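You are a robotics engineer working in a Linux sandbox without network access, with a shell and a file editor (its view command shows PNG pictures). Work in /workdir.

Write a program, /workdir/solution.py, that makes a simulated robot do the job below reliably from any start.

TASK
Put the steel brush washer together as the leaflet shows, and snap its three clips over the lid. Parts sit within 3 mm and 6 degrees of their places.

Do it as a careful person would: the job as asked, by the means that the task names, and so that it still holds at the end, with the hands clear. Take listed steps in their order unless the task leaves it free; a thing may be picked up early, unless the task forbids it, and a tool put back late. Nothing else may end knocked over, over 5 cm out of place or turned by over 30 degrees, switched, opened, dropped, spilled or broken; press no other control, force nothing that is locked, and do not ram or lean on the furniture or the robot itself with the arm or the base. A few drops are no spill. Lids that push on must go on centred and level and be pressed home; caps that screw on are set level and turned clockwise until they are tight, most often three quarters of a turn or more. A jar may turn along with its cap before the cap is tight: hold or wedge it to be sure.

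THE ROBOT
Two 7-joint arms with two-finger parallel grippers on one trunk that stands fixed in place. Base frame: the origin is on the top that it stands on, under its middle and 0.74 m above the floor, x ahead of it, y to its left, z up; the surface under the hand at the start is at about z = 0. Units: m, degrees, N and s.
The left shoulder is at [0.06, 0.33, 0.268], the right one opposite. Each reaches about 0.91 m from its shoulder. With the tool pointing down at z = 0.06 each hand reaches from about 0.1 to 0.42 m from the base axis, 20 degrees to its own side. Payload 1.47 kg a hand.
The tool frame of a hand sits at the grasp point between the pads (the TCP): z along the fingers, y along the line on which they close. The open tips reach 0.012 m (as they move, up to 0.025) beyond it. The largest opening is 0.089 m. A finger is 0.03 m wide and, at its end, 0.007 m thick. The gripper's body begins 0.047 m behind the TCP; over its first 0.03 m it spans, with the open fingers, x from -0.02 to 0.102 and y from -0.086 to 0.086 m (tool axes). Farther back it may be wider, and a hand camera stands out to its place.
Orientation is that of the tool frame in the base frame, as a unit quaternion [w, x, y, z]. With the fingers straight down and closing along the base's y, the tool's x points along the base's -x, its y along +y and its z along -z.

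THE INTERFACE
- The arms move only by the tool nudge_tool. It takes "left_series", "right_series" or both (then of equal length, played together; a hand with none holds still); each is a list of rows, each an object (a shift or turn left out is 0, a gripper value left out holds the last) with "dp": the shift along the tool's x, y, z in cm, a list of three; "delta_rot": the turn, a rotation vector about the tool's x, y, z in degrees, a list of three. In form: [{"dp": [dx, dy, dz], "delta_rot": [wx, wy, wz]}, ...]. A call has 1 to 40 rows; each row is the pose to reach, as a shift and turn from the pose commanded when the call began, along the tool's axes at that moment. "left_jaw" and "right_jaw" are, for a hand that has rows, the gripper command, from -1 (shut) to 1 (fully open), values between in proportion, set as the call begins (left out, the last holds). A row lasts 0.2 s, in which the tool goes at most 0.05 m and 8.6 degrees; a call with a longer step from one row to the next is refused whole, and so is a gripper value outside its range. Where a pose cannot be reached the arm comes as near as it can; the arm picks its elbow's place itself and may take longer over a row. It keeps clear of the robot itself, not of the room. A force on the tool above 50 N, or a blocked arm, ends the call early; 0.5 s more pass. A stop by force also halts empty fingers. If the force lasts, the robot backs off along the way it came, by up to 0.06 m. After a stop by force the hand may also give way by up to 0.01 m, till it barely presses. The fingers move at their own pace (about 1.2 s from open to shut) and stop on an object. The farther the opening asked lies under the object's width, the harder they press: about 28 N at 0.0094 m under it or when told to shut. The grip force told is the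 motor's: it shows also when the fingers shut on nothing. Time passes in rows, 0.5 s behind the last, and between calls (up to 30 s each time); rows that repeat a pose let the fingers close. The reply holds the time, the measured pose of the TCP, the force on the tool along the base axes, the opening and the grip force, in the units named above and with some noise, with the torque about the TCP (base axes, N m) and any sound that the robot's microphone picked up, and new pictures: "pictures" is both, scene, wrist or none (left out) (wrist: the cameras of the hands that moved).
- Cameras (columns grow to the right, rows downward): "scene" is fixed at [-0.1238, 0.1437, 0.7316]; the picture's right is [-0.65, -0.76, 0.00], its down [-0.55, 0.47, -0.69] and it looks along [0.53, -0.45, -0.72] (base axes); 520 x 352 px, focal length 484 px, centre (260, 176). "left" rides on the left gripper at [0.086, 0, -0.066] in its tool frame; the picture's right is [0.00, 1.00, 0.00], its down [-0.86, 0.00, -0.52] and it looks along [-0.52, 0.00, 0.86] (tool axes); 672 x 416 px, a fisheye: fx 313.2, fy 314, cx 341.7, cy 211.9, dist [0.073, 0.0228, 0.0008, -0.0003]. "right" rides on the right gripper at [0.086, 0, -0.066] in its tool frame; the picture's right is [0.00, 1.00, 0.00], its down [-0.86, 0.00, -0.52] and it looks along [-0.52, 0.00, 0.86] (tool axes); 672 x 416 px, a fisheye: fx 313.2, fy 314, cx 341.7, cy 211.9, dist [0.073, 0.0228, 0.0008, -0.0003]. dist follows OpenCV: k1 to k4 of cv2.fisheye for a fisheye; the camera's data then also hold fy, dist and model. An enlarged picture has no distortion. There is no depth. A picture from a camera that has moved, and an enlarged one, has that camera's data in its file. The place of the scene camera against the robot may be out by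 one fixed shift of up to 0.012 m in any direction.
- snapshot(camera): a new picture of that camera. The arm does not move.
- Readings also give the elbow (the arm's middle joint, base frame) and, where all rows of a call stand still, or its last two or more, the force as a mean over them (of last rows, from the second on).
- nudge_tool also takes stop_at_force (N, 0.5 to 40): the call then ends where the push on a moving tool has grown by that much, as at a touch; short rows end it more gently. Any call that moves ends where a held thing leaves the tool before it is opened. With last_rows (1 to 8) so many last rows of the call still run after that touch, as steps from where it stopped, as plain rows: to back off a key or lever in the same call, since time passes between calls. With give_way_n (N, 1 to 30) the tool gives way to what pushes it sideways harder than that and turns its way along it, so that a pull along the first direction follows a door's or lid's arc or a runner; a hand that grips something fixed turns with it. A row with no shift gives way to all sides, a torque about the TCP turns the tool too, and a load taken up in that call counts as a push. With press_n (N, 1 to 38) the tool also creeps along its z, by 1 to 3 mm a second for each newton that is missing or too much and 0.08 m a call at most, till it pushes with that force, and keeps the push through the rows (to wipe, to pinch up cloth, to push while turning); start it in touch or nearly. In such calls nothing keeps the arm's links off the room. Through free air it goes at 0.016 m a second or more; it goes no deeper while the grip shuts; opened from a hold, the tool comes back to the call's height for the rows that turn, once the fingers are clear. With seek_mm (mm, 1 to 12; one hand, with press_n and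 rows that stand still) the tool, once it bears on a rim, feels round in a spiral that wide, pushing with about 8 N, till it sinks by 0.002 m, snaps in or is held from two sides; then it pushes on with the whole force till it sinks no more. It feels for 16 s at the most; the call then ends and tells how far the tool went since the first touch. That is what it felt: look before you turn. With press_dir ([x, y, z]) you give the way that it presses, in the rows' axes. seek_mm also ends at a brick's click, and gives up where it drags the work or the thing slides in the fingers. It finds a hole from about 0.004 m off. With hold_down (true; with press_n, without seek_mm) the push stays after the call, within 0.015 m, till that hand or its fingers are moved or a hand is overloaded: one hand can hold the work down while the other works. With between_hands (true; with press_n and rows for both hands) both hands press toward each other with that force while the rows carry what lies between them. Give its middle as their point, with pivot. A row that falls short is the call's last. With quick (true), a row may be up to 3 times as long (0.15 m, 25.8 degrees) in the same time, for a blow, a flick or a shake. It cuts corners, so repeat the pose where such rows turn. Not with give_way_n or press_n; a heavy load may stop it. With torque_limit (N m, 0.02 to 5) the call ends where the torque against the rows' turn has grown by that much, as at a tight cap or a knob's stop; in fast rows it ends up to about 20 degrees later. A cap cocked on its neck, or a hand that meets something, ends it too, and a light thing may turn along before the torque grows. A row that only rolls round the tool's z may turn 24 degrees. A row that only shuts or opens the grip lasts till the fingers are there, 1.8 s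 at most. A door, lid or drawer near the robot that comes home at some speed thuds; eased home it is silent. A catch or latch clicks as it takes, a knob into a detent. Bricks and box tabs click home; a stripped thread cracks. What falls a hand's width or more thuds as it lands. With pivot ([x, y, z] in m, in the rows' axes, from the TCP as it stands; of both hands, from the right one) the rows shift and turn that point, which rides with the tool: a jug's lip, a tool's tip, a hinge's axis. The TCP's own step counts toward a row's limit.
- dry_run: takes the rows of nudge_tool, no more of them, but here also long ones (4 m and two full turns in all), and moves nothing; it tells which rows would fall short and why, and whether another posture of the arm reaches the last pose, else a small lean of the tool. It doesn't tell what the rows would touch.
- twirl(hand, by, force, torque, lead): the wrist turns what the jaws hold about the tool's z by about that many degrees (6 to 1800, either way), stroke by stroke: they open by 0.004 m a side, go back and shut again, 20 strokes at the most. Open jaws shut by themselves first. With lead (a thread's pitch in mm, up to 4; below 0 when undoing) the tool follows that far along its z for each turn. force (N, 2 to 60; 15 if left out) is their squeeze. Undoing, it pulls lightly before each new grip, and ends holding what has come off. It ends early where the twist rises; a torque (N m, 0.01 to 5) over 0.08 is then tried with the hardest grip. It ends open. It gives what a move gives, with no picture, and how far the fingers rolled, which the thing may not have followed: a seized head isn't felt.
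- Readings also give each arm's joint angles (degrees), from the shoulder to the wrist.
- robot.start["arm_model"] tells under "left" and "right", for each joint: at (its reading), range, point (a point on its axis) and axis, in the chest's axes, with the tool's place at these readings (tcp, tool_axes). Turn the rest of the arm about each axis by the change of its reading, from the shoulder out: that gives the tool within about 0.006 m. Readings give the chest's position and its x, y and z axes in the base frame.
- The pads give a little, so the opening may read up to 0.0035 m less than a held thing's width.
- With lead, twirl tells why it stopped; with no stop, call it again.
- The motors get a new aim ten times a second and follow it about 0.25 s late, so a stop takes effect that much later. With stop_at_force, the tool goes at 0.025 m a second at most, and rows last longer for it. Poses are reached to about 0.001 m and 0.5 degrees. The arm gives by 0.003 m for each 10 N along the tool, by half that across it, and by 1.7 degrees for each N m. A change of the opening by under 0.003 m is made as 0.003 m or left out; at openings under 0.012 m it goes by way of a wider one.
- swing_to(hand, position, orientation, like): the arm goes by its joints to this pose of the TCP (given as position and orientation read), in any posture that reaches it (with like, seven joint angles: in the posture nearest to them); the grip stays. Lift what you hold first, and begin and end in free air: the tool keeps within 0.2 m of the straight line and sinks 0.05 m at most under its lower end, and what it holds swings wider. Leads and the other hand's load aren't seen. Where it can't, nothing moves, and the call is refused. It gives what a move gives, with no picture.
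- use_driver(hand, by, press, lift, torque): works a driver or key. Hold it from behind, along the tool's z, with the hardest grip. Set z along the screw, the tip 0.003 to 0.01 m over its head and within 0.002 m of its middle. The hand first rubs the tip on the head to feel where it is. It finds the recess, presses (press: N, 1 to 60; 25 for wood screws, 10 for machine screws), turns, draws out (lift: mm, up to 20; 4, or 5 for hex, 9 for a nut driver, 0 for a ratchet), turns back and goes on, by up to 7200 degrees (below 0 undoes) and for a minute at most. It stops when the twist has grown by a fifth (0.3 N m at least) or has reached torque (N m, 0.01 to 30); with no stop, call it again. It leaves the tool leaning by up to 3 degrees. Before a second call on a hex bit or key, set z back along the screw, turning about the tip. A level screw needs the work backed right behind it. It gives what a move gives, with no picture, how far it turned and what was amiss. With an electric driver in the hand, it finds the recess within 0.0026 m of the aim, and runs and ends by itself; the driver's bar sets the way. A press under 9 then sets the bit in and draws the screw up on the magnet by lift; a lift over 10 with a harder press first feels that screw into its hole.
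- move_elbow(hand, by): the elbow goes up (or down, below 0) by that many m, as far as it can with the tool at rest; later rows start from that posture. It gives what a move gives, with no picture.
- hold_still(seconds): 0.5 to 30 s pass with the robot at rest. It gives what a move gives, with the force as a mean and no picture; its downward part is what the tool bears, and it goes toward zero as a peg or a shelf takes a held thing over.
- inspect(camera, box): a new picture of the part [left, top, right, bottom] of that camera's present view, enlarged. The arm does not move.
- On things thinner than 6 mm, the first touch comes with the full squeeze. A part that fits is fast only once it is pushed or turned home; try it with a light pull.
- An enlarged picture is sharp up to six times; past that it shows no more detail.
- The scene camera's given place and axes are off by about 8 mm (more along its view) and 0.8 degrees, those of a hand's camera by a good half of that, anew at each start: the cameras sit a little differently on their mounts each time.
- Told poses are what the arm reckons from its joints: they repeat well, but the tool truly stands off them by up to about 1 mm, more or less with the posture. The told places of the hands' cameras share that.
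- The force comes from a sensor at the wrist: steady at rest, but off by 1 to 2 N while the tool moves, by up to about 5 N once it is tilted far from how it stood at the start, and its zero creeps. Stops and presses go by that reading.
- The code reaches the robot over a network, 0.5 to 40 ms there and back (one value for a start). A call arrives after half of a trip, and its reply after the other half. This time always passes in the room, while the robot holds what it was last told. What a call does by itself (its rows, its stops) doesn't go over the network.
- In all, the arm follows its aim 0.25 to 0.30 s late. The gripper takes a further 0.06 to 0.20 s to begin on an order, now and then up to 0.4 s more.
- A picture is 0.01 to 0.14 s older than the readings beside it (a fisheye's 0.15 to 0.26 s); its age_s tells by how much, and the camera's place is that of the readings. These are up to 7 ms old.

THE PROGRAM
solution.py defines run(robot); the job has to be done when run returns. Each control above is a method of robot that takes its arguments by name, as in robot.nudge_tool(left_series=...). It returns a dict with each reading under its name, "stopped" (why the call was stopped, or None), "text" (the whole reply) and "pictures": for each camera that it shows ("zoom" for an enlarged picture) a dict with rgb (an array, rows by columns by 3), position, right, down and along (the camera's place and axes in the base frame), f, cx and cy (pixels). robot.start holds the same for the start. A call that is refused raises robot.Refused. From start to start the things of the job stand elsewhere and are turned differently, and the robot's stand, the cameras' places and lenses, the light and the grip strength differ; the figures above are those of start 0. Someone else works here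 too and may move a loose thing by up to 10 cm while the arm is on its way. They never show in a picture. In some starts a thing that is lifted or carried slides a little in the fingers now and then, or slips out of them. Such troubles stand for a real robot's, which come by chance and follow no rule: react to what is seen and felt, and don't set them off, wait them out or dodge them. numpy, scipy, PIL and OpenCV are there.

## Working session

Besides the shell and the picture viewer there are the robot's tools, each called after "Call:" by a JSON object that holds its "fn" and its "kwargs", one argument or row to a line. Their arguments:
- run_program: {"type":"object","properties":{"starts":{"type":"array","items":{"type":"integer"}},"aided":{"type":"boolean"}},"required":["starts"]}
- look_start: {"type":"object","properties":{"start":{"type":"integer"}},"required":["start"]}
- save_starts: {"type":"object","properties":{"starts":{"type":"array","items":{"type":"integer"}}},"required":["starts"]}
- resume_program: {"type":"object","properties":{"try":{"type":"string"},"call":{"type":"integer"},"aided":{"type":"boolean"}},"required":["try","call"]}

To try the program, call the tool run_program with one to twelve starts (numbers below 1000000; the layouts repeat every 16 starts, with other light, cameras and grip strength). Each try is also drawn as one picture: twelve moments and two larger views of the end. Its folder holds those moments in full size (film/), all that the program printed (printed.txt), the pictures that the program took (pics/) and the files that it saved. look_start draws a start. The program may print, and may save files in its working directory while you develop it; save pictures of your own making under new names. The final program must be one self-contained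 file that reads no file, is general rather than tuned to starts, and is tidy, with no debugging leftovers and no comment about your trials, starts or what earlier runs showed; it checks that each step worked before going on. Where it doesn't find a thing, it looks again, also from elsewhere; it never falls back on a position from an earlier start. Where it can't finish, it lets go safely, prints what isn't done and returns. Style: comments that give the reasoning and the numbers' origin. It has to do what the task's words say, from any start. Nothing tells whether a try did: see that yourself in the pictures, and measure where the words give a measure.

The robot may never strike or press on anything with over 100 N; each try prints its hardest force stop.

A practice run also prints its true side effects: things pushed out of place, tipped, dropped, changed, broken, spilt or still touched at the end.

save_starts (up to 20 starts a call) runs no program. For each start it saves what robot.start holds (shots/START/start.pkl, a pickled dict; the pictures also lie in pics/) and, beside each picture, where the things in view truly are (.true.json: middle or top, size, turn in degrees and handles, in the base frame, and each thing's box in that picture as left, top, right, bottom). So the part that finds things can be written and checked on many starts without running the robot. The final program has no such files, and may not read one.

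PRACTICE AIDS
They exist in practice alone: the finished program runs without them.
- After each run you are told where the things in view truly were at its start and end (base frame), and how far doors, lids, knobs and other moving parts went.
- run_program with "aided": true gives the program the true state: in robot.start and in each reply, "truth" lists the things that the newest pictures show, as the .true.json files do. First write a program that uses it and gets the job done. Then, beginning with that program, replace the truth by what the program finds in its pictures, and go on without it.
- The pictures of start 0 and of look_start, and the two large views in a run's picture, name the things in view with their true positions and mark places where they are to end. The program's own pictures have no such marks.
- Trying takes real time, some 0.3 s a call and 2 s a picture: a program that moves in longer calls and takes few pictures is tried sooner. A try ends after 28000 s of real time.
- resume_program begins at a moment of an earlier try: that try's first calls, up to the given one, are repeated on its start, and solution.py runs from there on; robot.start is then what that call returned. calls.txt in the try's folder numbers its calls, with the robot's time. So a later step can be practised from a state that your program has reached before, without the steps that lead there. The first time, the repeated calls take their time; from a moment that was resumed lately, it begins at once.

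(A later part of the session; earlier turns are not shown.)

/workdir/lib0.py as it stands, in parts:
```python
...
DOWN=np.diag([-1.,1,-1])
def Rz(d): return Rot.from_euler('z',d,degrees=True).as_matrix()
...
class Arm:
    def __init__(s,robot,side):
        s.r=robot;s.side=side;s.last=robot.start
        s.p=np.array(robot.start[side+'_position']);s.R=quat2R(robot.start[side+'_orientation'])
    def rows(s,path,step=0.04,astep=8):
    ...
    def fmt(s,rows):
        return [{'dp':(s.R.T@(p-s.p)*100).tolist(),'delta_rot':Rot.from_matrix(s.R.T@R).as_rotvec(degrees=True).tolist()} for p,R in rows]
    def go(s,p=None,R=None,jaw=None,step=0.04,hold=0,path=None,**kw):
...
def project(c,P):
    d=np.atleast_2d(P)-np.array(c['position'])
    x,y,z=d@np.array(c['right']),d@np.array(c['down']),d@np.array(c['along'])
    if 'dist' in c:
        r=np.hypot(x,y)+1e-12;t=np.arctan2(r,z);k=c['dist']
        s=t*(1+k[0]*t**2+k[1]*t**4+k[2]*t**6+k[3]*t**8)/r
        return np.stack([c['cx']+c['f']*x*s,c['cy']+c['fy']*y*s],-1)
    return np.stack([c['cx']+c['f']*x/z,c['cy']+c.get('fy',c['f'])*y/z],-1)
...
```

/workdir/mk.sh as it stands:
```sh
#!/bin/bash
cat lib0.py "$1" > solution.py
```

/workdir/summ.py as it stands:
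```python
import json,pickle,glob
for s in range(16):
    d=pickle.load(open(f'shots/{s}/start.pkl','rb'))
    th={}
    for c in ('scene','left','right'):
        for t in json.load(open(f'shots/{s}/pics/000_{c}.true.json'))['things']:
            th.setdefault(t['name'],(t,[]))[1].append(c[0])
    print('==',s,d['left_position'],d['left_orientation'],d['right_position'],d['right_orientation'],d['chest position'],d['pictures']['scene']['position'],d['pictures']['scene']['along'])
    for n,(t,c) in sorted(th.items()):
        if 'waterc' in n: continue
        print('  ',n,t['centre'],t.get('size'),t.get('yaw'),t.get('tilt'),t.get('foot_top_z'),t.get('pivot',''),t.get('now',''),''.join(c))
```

Call:
{"fn": "run_program", "kwargs": {
  "starts": [0],
  "aided": true
}}

```text
start 0: the program ran to its end; ended at 44 s after 46 calls; force stops 0; side effects: none; picture: runs/003_start0/film.png
truly, at the start (base frame, m): steel brush washer middle [0.353, -0.122, 0.033], turned 157.0 degrees; sieve basket middle [0.366, -0.306, 0.025], turned -175.0 degrees; blue scrubber middle [0.228, -0.121, 0.023], turned -69.0 degrees; orange sealing ring middle [0.208, -0.263, 0.018], turned -85.0 degrees; brush washer lid middle [0.175, -0.454, 0.015], turned 150.0 degrees; first toggle clip middle [0.374, -0.074, 0.033], turned to 115.0 degrees (shut 0.0, open 115.0); third toggle clip middle [0.385, -0.169, 0.033], turned to 115.0 degrees (shut 0.0, open 115.0); brush washer leaflet middle [0.553, -0.275, 0.133], turned -85.0 degrees; second toggle clip middle [0.298, -0.132, 0.033], turned to 115.0 degrees (shut 0.0, open 115.0); draining tray middle [0.252, -0.299, 0.007], turned -85.0 degrees; violet watercolour pan middle [0.257, 0.077, 0.012], turned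 -96.0 degrees; three well mixing dish middle [0.327, 0.147, 0.014], turned -90.0 degrees; black watercolour pan middle [0.257, 0.125, 0.012], turned -87.0 degrees; scarlet watercolour pan middle [0.193, 0.076, 0.012], turned -85.0 degrees; large pan tray middle [0.265, 0.147, 0.005], turned -90.0 degrees; maroon watercolour pan middle [0.257, 0.171, 0.012], turned -92.0 degrees
truly, at the end (base frame, m): steel brush washer middle [0.353, -0.122, 0.033], turned 157.0 degrees; sieve basket middle [0.366, -0.306, 0.025], turned -175.0 degrees; blue scrubber middle [0.228, -0.121, 0.023], turned -69.0 degrees; orange sealing ring middle [0.208, -0.263, 0.018], turned -85.0 degrees; brush washer lid middle [0.175, -0.454, 0.015], turned 150.0 degrees; third toggle clip middle [0.385, -0.169, 0.033], turned to 115.0 degrees (shut 0.0, open 115.0); second toggle clip middle [0.298, -0.132, 0.033], turned to 115.0 degrees (shut 0.0, open 115.0); draining tray middle [0.252, -0.299, 0.007], turned -85.0 degrees; first toggle clip middle [0.374, -0.074, 0.033], turned to 115.0 degrees (shut 0.0, open 115.0); brush washer leaflet middle [0.553, -0.275, 0.133], turned -85.0 degrees; violet watercolour pan middle [0.257, 0.077, 0.012], turned -96.0 degrees; scarlet watercolour pan middle [0.193, 0.076, 0.012], turned -85.0 degrees; black watercolour pan middle [0.257, 0.125, 0.012], turned -87.0 degrees; three well mixing dish middle [0.327, 0.147, 0.014], turned -90.0 degrees; sky watercolour pan middle [0.193, 0.122, 0.012], turned -96.0 degrees; large pan tray middle [0.265, 0.147, 0.005], turned -90.0 degrees
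truly, parts that move: first toggle clip turns from 0 (shut) to 115 (open) degrees: 115 at the start, 115 to 115 on the way, 115 at the end; third toggle clip turns from 0 (shut) to 115 (open) degrees: 115 at the start, 115 to 115 on the way, 115 at the end; second toggle clip turns from 0 (shut) to 115 (open) degrees: 115 at the start, 115 to 115 on the way, 115 at the end
9]
 18.1 [0.2599, -0.4, 0.3004] cmd [ 0.26 -0.4   0.3 ] [0.002, 0.0, 1.0, -0.001] F [0.0, -0.3, -0.3] M [0.03, -0.01, 0.0] w 0.0888 0.0 [-56.6, -60.8, 21.3, 145.5, 18.5, 93.2, 135.3] [-0.052, -0.126, 0.454]
 21.1 [0.2988, 0.0498, 0.201] cmd [0.3  0.05 0.2 ] [0.209, 0.669, 0.681, -0.213] F [0.4, 0.1, -0.3] M [-0.06, 0.06, -0.01] w 0.0888 0.0 [122.4, -116.0, -65.6, 154.4, -82.4, 89.1, -175.5] [0.247, 0.5351, 0.1589]
 22.5 [0.2983, -0.0281, 0.0757] cmd [ 0.298 -0.03   0.075] [0.208, 0.668, 0.684, -0.209] F [0.2, -0.3, -0.3] M [-0.02, 0.02, 0.01] w 0.0888 0.1 [129.1, -95.2, -95.4, 149.2, -103.2, 57.8, -168.6] [0.2841, 0.5229, 0.2371]
 23.6 [0.2282, -0.0495, 0.0715] cmd [ 0.228 -0.05   0.07 ] [0.209, 0.667, 0.683, -0.209] F [0.1, -0.1, -0.2] M [-0.03, 0.03, 0.0] w 0.0888 0.1 [136.5, -90.6, -96.6, 154.1, -110.8, 56.0, -153.1] [0.3079, 0.4941, 0.2592]
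 25.1 [0.3002, 0.0007, 0.2021] cmd [0.3 0.  0.2] [0.209, 0.667, 0.683, -0.21] F [0.0, -0.2, -0.5] M [-0.04, 0.0, 0.01] w 0.0888 0.0 [124.8, -90.5, -71.0, 149.8, -77.7, 65.6, -172.1] [0.2681, 0.5421, 0.283]
 26.8 [0.3017, -0.0495, 0.2609] cmd [ 0.3  -0.05  0.26] [0.349, 0.61, 0.623, -0.344] F [-0.2, -0.3, -0.2] M [-0.03, -0.02, 0.07] w 0.0888 0.1 [125.2, -97.3, -77.5, 151.0, -91.3, 44.2, -169.8] [0.27, 0.539, 0.242]
 30.0 [0.2996, -0.2501, 0.1999] cmd [ 0.3  -0.25  0.2 ] [0.0, 0.0, 1.0, 0.0] F [0.1, -0.4, 0.0] M [0.06, 0.0, 0.0] w 0.0888 0.1 [-44.3, -70.6, 47.5, 154.3, 44.1, 88.6, 154.4] [-0.102, -0.1181, 0.399]
 33.2 [0.2996, -0.2501, 0.1998] cmd [ 0.3  -0.25  0.2 ] [0.0, 0.0, 1.0, 0.0] F [0.0, -0.5, 0.1] M [0.07, 0.01, 0.0] w 0.0356 0.0 [-44.3, -70.6, 47.5, 154.3, 44.1, 88.6, 154.4] [-0.102, -0.1181, 0.399]
 36.2 [0.2996, -0.2501, 0.1997] cmd [ 0.3  -0.25  0.2 ] [0.0, 0.0, 1.0, 0.0] F [0.2, -0.4, 0.1] M [0.06, 0.02, -0.01] w 0.0 23.4 [-44.3, -70.6, 47.5, 154.3, 44.1, 88.6, 154.4] [-0.102, -0.1181, 0.399]
 37.7 [0.3001, -0.2497, 0.2001] cmd [ 0.3  -0.25  0.2 ] [0.0, 0.199, 0.98, -0.001] F [-0.1, -0.4, 0.0] M [0.06, -0.03, 0.0] w 0.0828 0.2 [-50.1, -76.5, 49.6, 153.3, 47.8, 94.2, 172.9] [-0.0869, -0.092, 0.3701]
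 40.9 [0.3001, -0.2497, 0.2] cmd [ 0.3  -0.25  0.2 ] [0.0, 0.199, 0.98, -0.001] F [-0.2, -0.3, 0.1] M [0.05, -0.04, 0.0] w 0.0352 0.1 [-50.1, -76.4, 49.6, 153.3, 47.9, 94.2, 172.9] [-0.0869, -0.092, 0.3701]
 43.9 [0.3001, -0.2497, 0.2] cmd [ 0.3  -0.25  0.2 ] [0.0, 0.199, 0.98, -0.001] F [-0.1, -0.3, 0.0] M [0.06, -0.02, 0.0] w 0.0 22.3 [-50.1, -76.5, 49.6, 153.3, 47.9, 94.2, 172.9] [-0.0869, -0.092, 0.3701]
```

```bash
cd /workdir; ls runs/003_start0/pics/*zoom.png; cat > tile.py <<'E'
import cv2,numpy as np,sys
def tile(ims,cols,size=None,labels=None):
    out=[]
    H=max(i.shape[0] for i in ims);W=max(i.shape[1] for i in ims)
    for k,i in enumerate(ims):
        c=np.zeros((H,W,3),np.uint8);c[:i.shape[0],:i.shape[1]]=i
        if size: c=cv2.resize(c,(size,int(H*size/W)),interpolation=cv2.INTER_AREA)
        if labels: cv2.putText(c,str(labels[k]),(4,18),0,0.55,(0,255,255),2)
        out.append(c)
    while len(out)%cols: out.append(out[0]*0)
    return np.vstack([np.hstack(out[r:r+cols]) for r in range(0,len(out),cols)])
if __name__=='__main__':
    # tile.py out cols size files...
    fs=sys.argv[4:]
    cv2.imwrite(sys.argv[1],tile([cv2.imread(f) for f in fs],int(sys.argv[2]),int(sys.argv[3]) or None,[f.split('/')[-1][:-4] for f in fs]))
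E
Z=(runs/003_start0/pics/*zoom.png); python3 tile.py pics/a.png 3 0 ${Z[@]:0:6};  python3 tile.py pics/b.png 3 0 ${Z[@]:6:9}; python3 tile.py pics/c.png 3 500 ${Z[@]:15:6}
```

```text
runs/003_start0/pics/005_zoom.png
runs/003_start0/pics/007_zoom.png
runs/003_start0/pics/008_zoom.png
runs/003_start0/pics/010_zoom.png
runs/003_start0/pics/011_zoom.png
runs/003_start0/pics/013_zoom.png
runs/003_start0/pics/016_zoom.png
runs/003_start0/pics/018_zoom.png
runs/003_start0/pics/023_zoom.png
runs/003_start0/pics/027_zoom.png
runs/003_start0/pics/028_zoom.png
runs/003_start0/pics/030_zoom.png
runs/003_start0/pics/031_zoom.png
runs/003_start0/pics/032_zoom.png
runs/003_start0/pics/037_zoom.png
runs/003_start0/pics/039_zoom.png
runs/003_start0/pics/042_zoom.png
runs/003_start0/pics/045_zoom.png
runs/003_start0/pics/047_zoom.png
runs/003_start0/pics/050_zoom.png
```

View /workdir/pics/a.png

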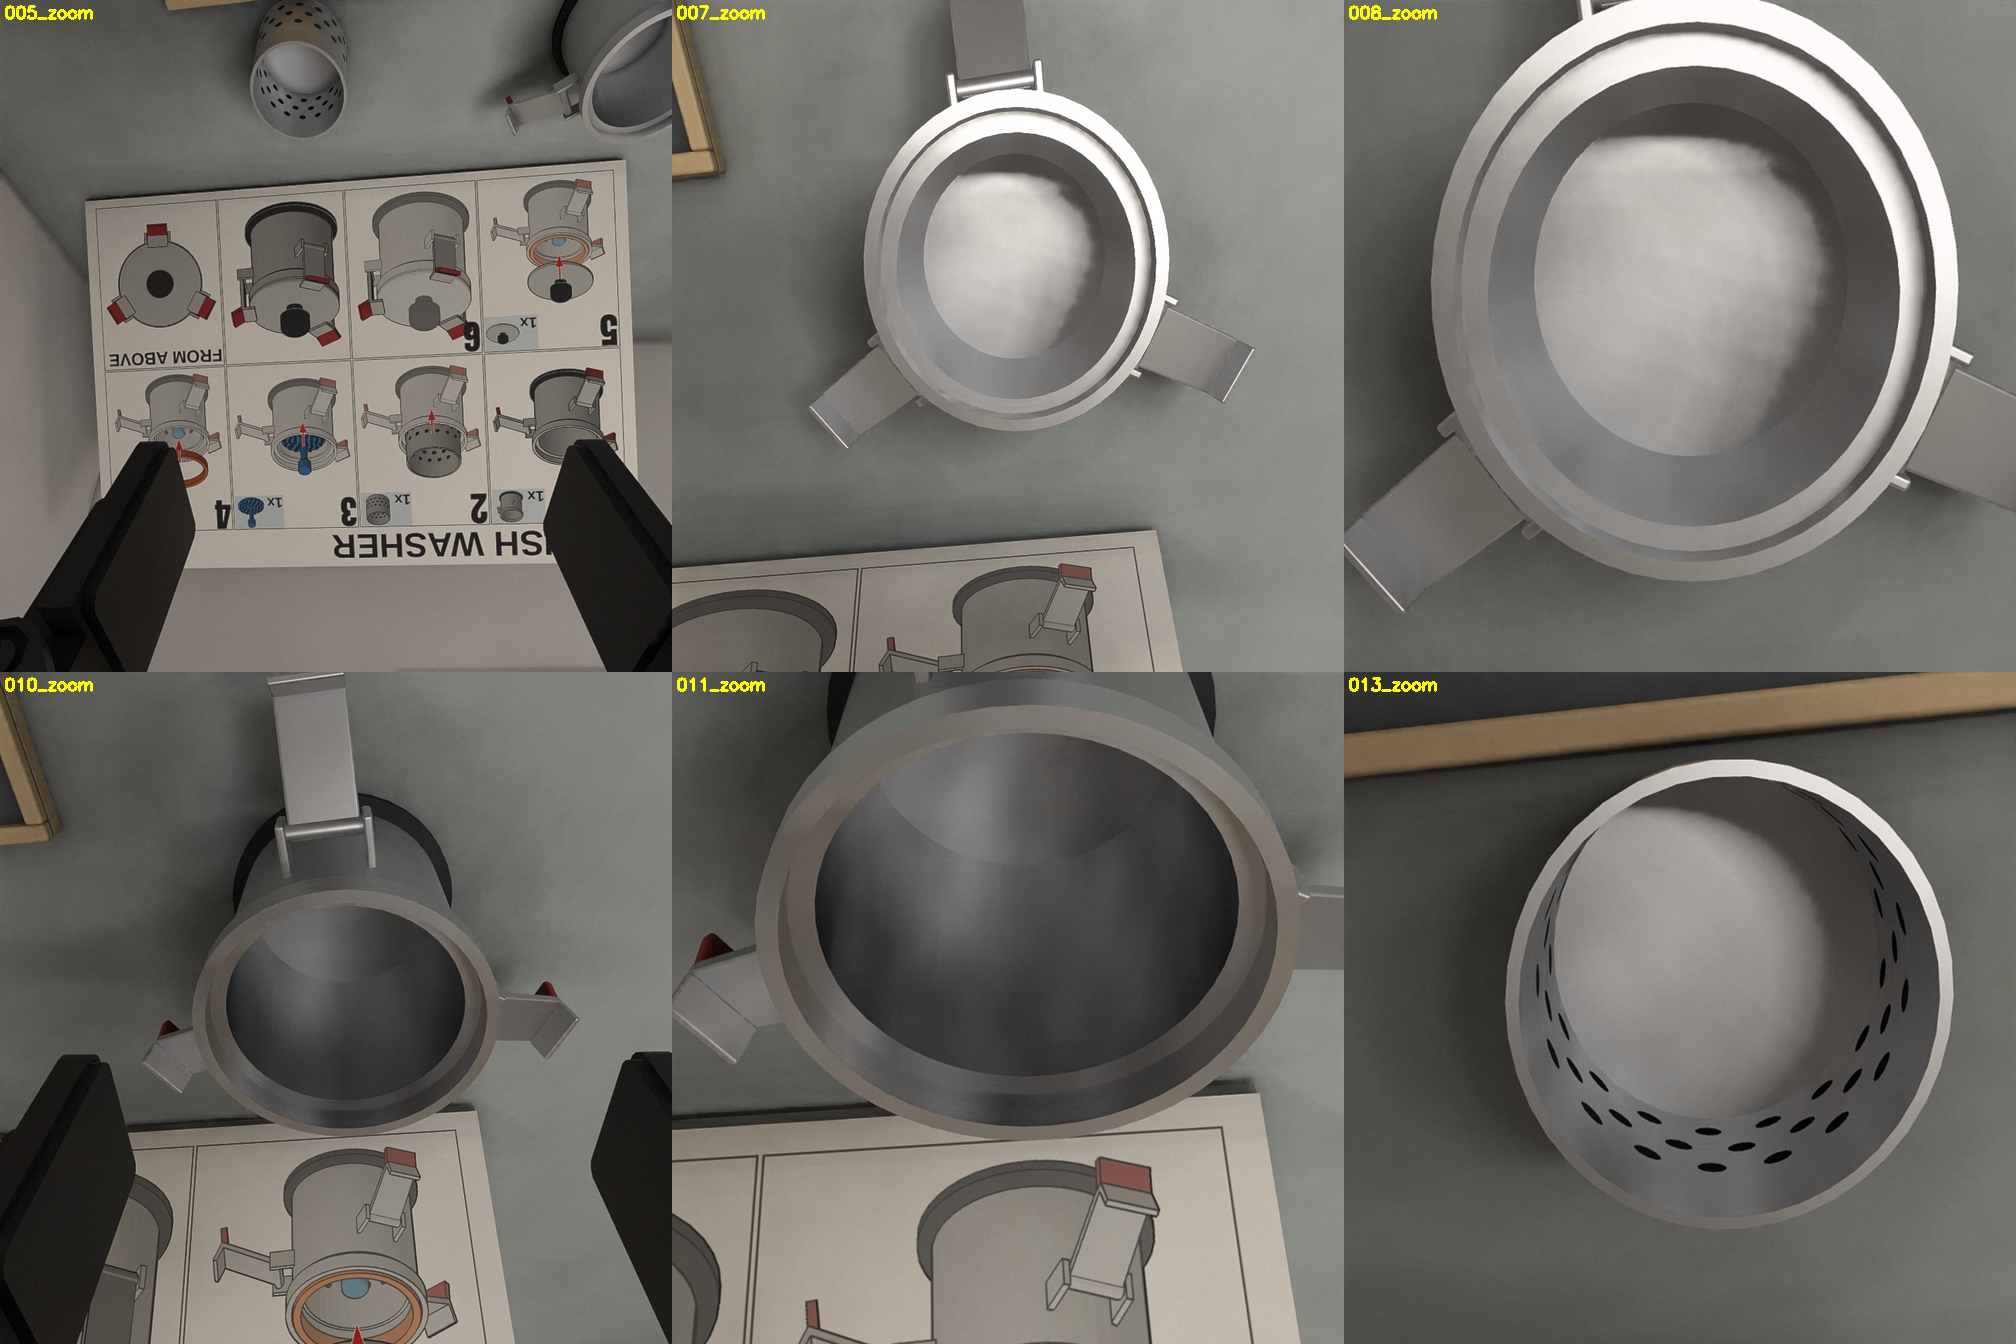

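View /workdir/pics/b.png

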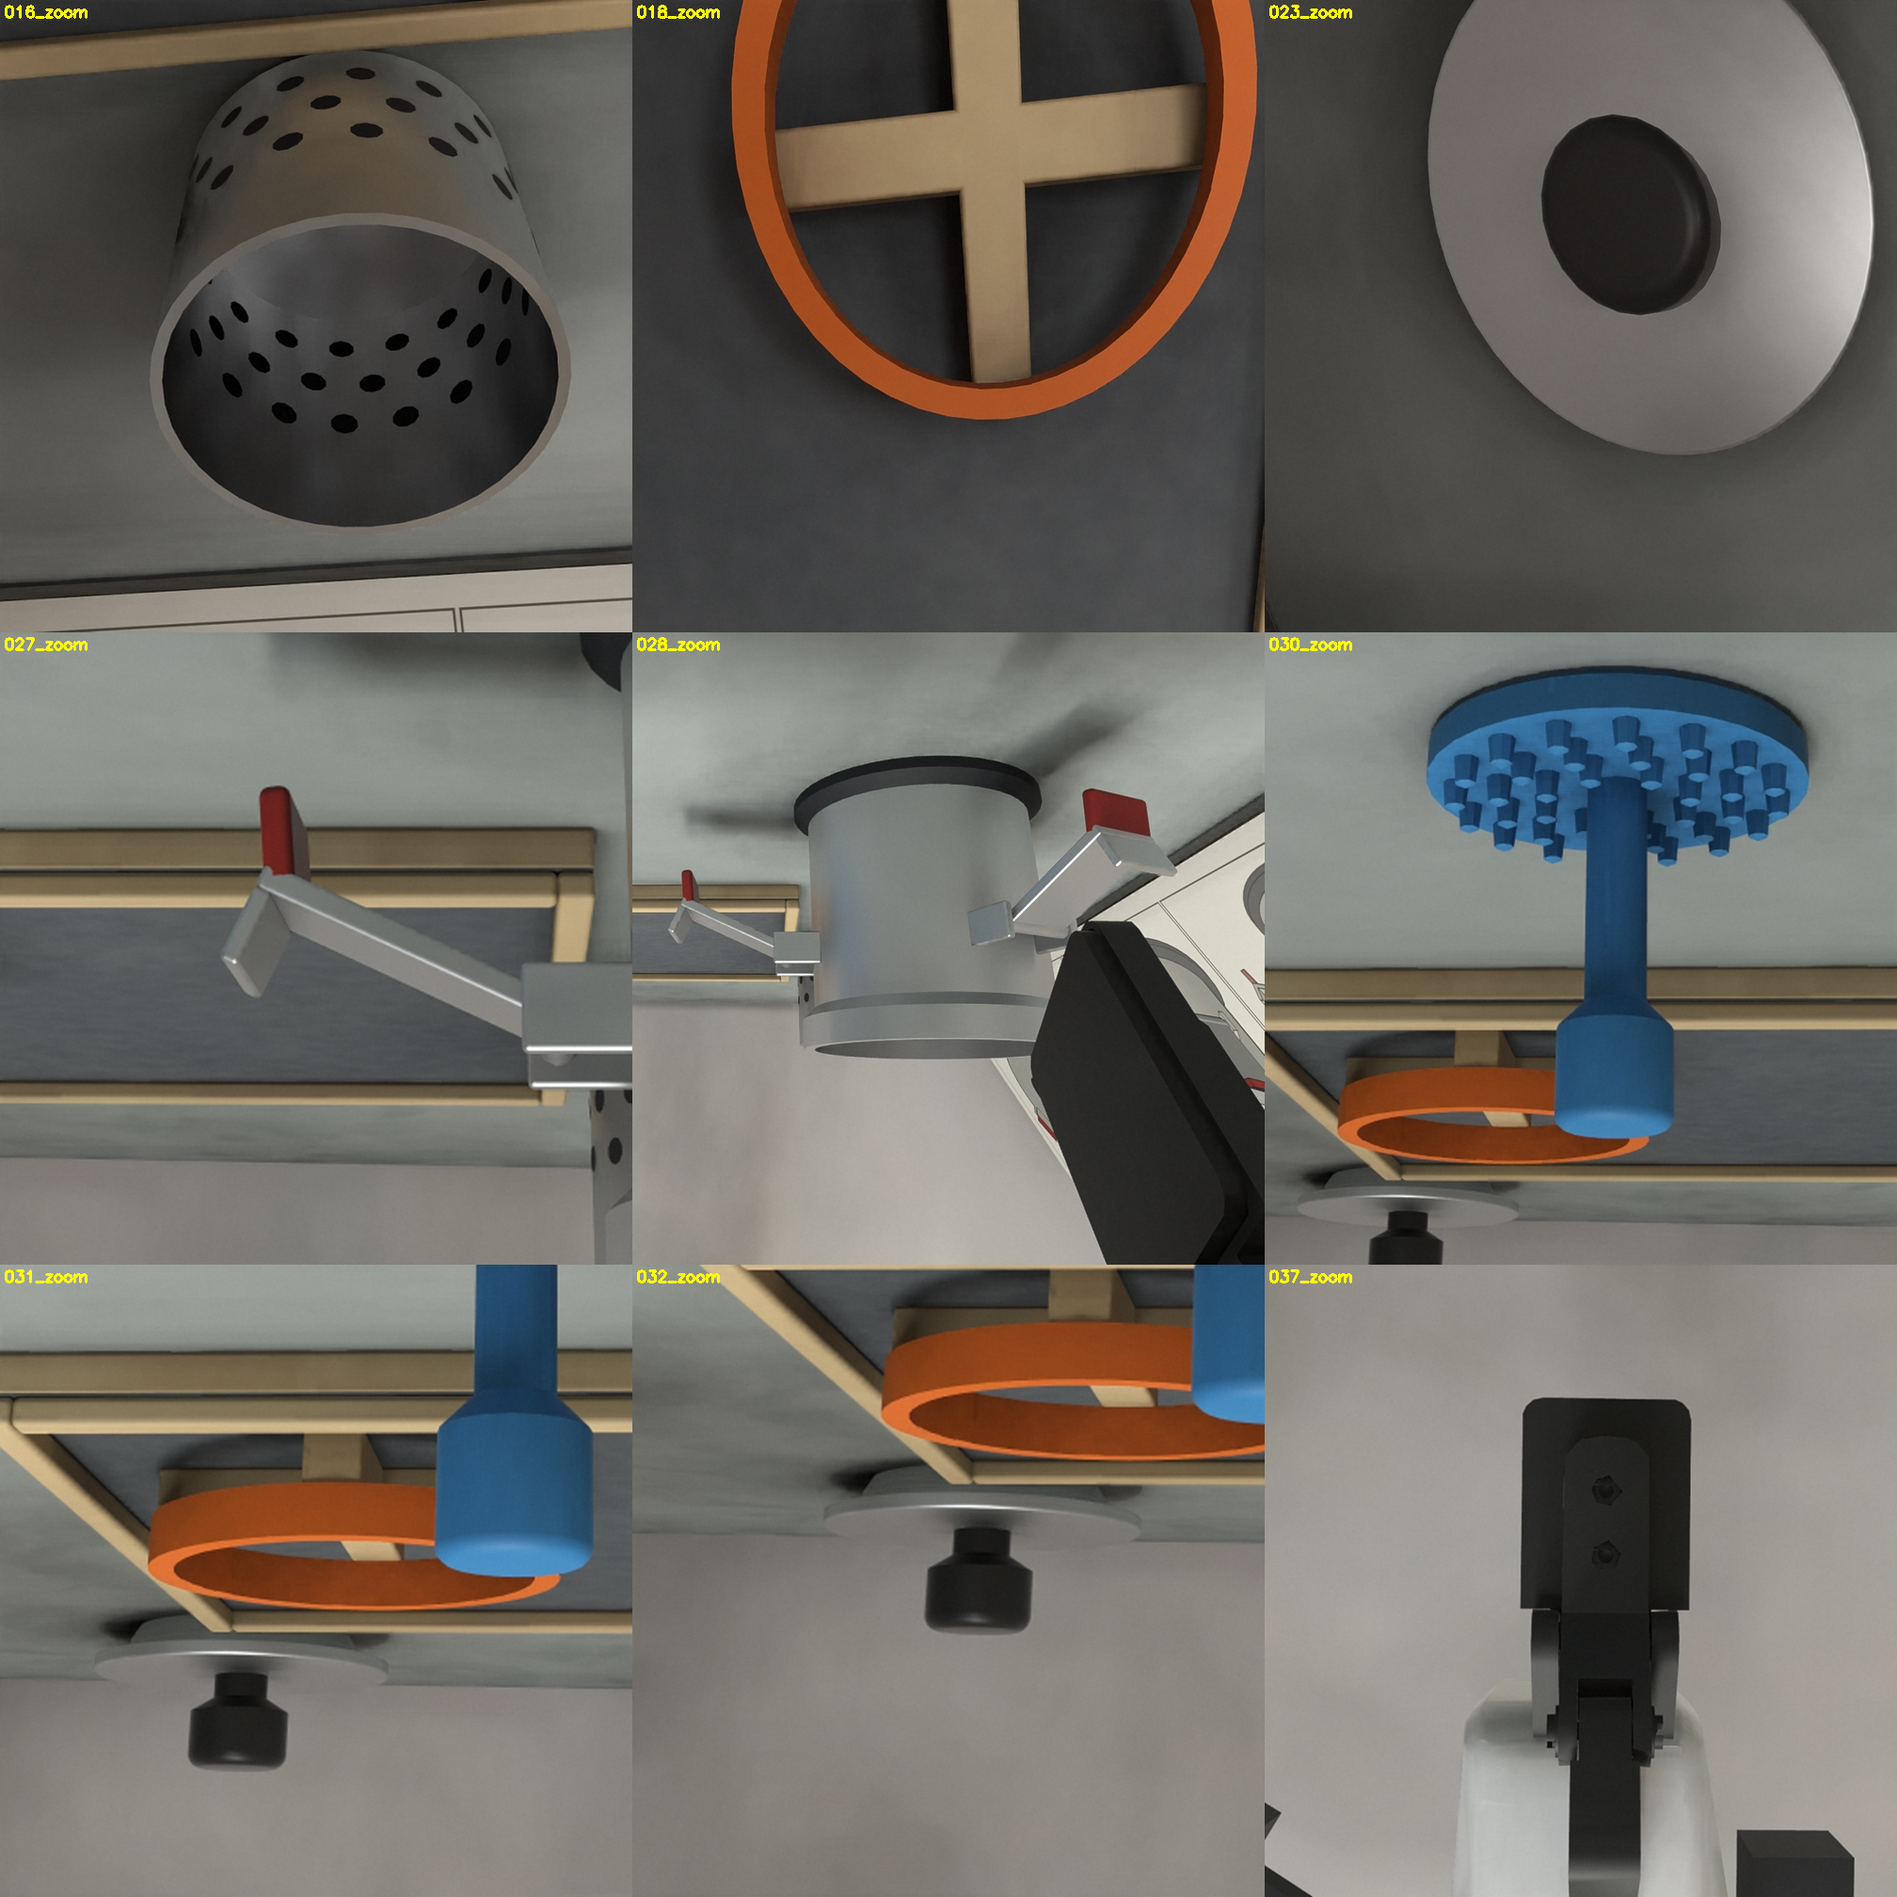

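View /workdir/pics/c.png

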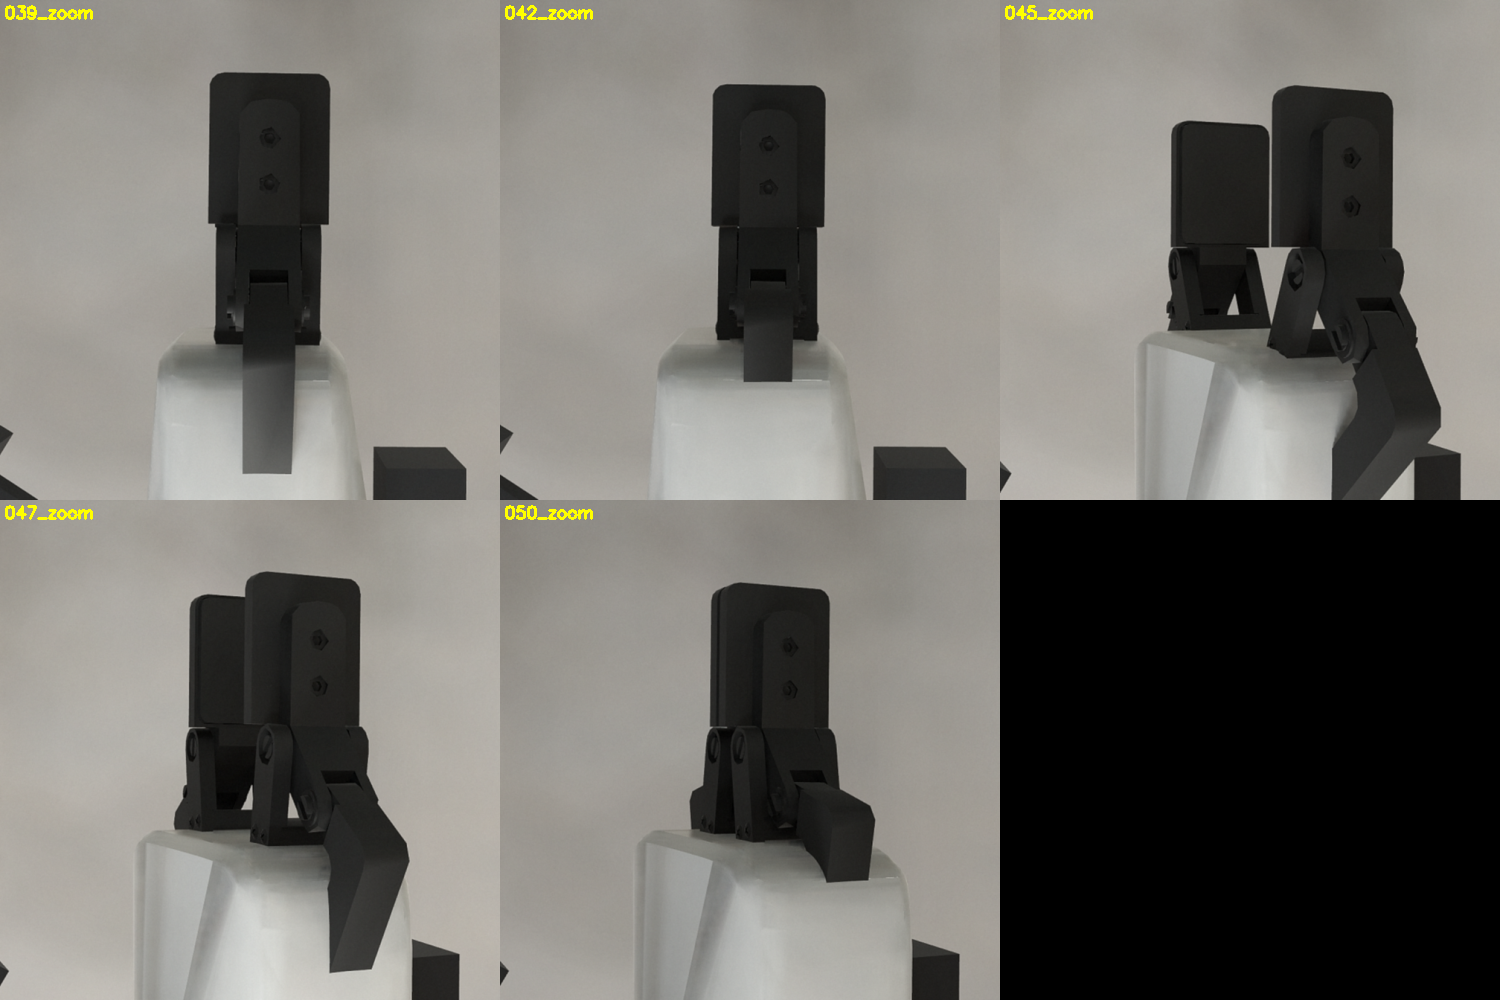

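```bash
cd /workdir; cat > meas.py <<'E'
import numpy as np,cv2,json
from lib0 import *
from scipy.optimize import least_squares
from scipy.ndimage import map_coordinates
def load(p):
    c=json.load(open(p+'.json'));c['rgb']=cv2.imread(p+'.png')[:,:,::-1].copy()
    for k in('position','right','down','along'):c[k]=np.array(c[k])
    return c
def corr(c,m):
    c=dict(c);R=np.stack([c['right'],c['down'],c['along']],1)
    c['position']=c['position']+R@m[:3];R=R@Rot.from_rotvec(m[3:]).as_matrix()
    c['right'],c['down'],c['along']=R.T;return c
def rect(c,O,U,V,half,res):
    g=np.arange(-half,half,res);X,Y=np.meshgrid(g,g)
    P=np.array(O)+X[...,None]*np.array(U)+Y[...,None]*np.array(V)
    uv=(project(c,P.reshape(-1,3))-.5).reshape(*X.shape,2).astype(np.float32)
    return cv2.remap(c['rgb'],uv[...,0],uv[...,1],cv2.INTER_LINEAR)
def grid(im,half,res,step=0.005):
    im=im.copy();o=im.copy()
    for v in np.arange(-round(half/step),round(half/step)+1):
        p=int(round((v*step+half)/res));col=(255,255,0) if v%2==0 else (0,255,255)
        cv2.line(o,(p,0),(p,9999),col,1);cv2.line(o,(0,p),(9999,p),col,1)
    im=cv2.addWeighted(im,.75,o,.25,0)
    for v in np.arange(-round(half/step),round(half/step)+1):
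        p=int(round((v*step+half)/res))
        if v%2==0:
            cv2.putText(im,str(int(v*step*1000)),(p+2,12),0,.4,(255,255,0));cv2.putText(im,str(int(v*step*1000)),(2,p-2),0,.4,(255,255,0))
    return im
def circ(C,r,a): return np.array(C)+r*np.stack([np.cos(a),np.sin(a),0*a],-1)
def edges(c,C,r,w,n=120):
    a=np.linspace(0,2*np.pi,n,endpoint=False);g=cv2.GaussianBlur(c['rgb'].astype(np.float32),(0,0),.8)
    s=np.linspace(-w,w,41)
    uv=np.stack([project(c,circ(C,r+d,a)) for d in s],1)
    v=cv2.remap(g,(uv[...,0]-.5).astype(np.float32),(uv[...,1]-.5).astype(np.float32),cv2.INTER_LINEAR,borderMode=cv2.BORDER_REPLICATE)
    d=np.linalg.norm(v[:,2:]-v[:,:-2],axis=-1);k=d[:,1:-1].argmax(1)+1;i=np.arange(n)
    off=.5*(d[i,k-1]-d[i,k+1])/(d[i,k-1]-2*d[i,k]+d[i,k+1]-1e-6)
    p=uv[i,k+1]+np.clip(off,-.5,.5)[:,None]*(uv[i,k+2]-uv[i,k])/2
    ok=(d[i,k]>2)&(p.min(1)>3)&(p.max(1)<668)
    return p[ok]
def back(c,uv,z):
    d=np.outer((uv[:,0]-c['cx'])/c['f'],c['right'])+np.outer((uv[:,1]-c['cy'])/c['f'],c['down'])+c['along']
    return c['position']+d*((z-c['position'][2])/d[:,2])[:,None]
E
cat > m1.py <<'E'
from meas import *
from tile import tile
P='runs/003_start0/pics/'
ims=[]
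for n,O,h in (('008',[.353,-.122,.066],.04),('011',[.353,-.122,.066],.04),('013',[.366,-.306,.05],.04),('016',[.366,-.306,.05],.04),('018',[.208,-.263,.021],.04),('023',[.175,-.454,.008],.04)):
    ims.append(grid(rect(load(P+n+'_zoom'),O,[1,0,0],[0,-1,0],h,h/250),h,h/250))
cv2.imwrite('pics/a.png',tile(ims,3)[:,:,::-1])
E
python3 m1.py
```

```text
(no output)
```

View /workdir/pics/a.png

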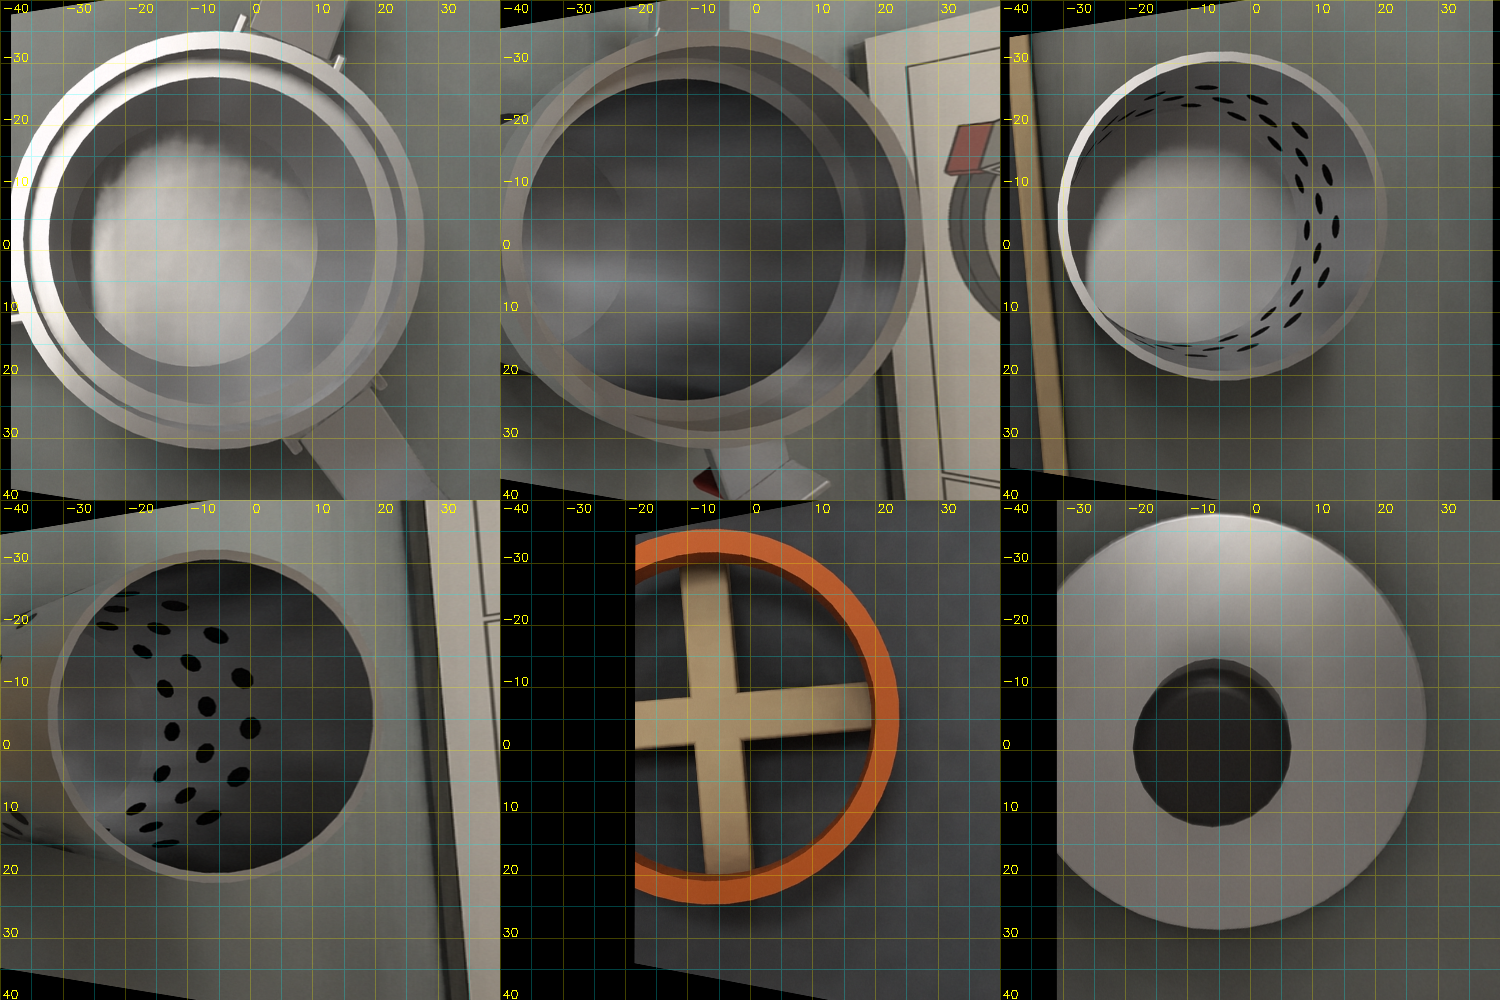

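```bash
cd /workdir; cat > m2.py <<'E'
from meas import *
P='runs/003_start0/pics/'
cams={n:load(P+n+'_zoom') for n in('007','008','010','011','013','016','018','023')}
# name: obj, r, z, views, free(r,z)
C={'pot':[.3523,-.1253],'bas':[.366,-.306],'ring':[.208,-.263],'lid':[.175,-.454]}
M=[['po','pot',.033,.066,['007','008','010','011'],(1,0)],['pi','pot',.0305,.066,['008','011'],(1,0)],['bore','pot',.027,.060,['007','008','011'],(1,1)],['floor','pot',.027,.003,['008','011','007'],(1,1)],
['bo','bas',.026,.05,['013','016'],(0,0)],['bi','bas',.0245,.05,['013','016'],(1,0)],['bf','bas',.0245,.002,['013','016'],(0,1)],['ro','ring',.030,.021,['018'],(1,0)],['ri','ring',.0262,.021,['018'],(1,0)],['lo','lid',.033,.008,['023'],(1,0)]]
m=np.zeros(6);c=cams['013'];R=np.stack([c['right'],c['down'],c['along']],1);m[:3]=R.T@[.0057,-.0052,0]
for w in(.0012,.001,.0008,.0006):
    E=[[edges(corr(cams[v],m),[*C[o],z],r,w) for v in V] for n,o,r,z,V,f in M]
    def unpack(x):
        CC={k:x[6+2*i:8+2*i] for i,k in enumerate(C)};return x[:6],CC,x[14:].reshape(-1,2)
    x0=np.r_[m,np.ravel(list(C.values())),np.ravel([q[2:4] for q in M])]
    def res(x):
        mm,CC,rz=unpack(x);o=[]
        for q,e,(r,z) in zip(M,E,rz):
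            for v,p in zip(q[4],e): o.append((np.linalg.norm(back(corr(cams[v],mm),p,z)[:,:2]-CC[q[1]],axis=1)-r)*1e4)
            o.append([(r-q[2])*1e7*(1-q[5][0]),(z-q[3])*1e7*(1-q[5][1])])
        o.append((CC['bas']-[.366,-.306])*1e4);o.append(mm[3:]*100)
        return np.concatenate(o)
    s=least_squares(res,x0,loss='cauchy',f_scale=1,x_scale=1e-3);m,C,rz=unpack(s.x)
    for q,(r,z) in zip(M,rz):q[2:4]=r,z
print(m.round(4),{k:v.round(4) for k,v in C.items()},np.median(abs(s.fun)))
for q in M:print(q[0],round(q[2]*1e3,2),round(q[3]*1e3,2))
E
python3 m2.py
cat > m3.py <<'E'
from meas import *
from tile import tile
P='runs/003_start0/pics/'
ims=[]
u=np.array([-.99,-.12,0])
for n,O,U,h in (('027',np.array([.315,-.130,.042])+u*.02+[0,.0075,0],u,.025),('028',[.3523,-.1253,.033],[1,0,0],.05),('030',[.228,-.121,.023],[1,0,0],.03),('032',[.175,-.454,.015],[1,0,0],.04),('037',[.3,-.25+.051,.2],[1,0,0],.05),('042',[.3,-.25+.007,.2],[1,0,0],.05)):
    ims.append(grid(rect(load(P+n+'_zoom'),O,U,[0,0,-1],h,h/280),h,h/280))
cv2.imwrite('pics/a.png',tile(ims,3)[:,:,::-1])
E
python3 m3.py
```

```text
[-0.0051  0.0061  0.0027  0.0099 -0.0024  0.0031] {'pot': array([ 0.3525, -0.1256]), 'bas': array([ 0.366, -0.306]), 'ring': array([ 0.207 , -0.2627]), 'lid': array([ 0.1749, -0.4548])} 0.5059792578969435
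po 33.59 66.0
pi 30.81 66.0
bore 27.26 59.91
floor 27.31 4.96
bo 26.0 50.0
bi 25.05 50.0
bf 24.5 3.96
ro 30.27 21.0
ri 26.52 21.0
lo 33.42 8.0
```

View /workdir/pics/a.png

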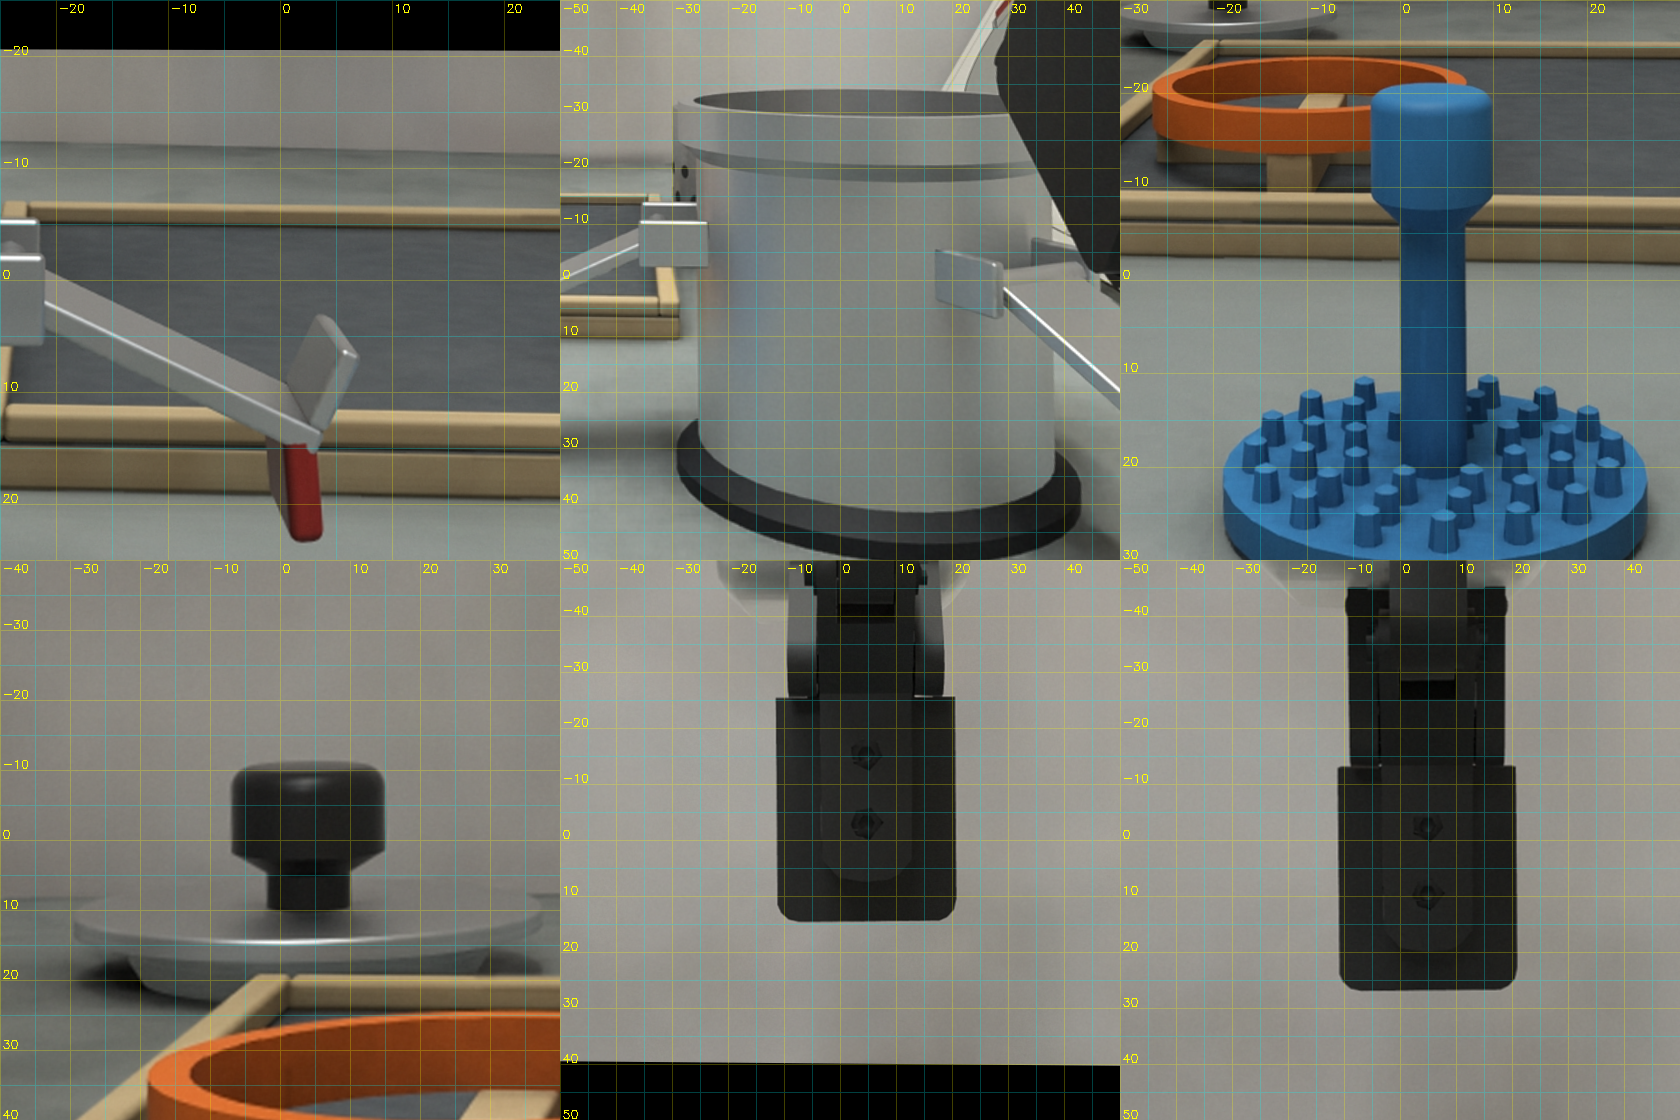

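```bash
cd /workdir
cat > e3.py <<'E'
def run(robot):
    L=Arm(robot,'left');Rr=Arm(robot,'right')
    o=L.go([0.33,0.2,0.33])
    def dry(A,path):
        o=robot.dry_run(**{A.side+'_series':A.fmt(path)}); return o
    first=True
    for x,y in ((0.127,-0.493),(0.175,-0.454),(0.147,-0.489),(0.167,-0.297),(0.178,-0.432),(0.179,-0.26),(0.256,-0.275)):
        for yaw in (0,90,180,270):
            R=Rz(yaw)@DOWN
            path=[(Rr.p,Rz(yaw/2)@DOWN),(Rr.p,R),(np.array([x,y,0.2]),R),(np.array([x,y,0.1]),R),(np.array([x,y,0.035]),R)]
            o=dry(Rr,path)
            if first: print(o.keys());first=False
            print(x,y,yaw,o['text'][:600])
E
./mk.sh e3.py
```

```text
(no output)
```

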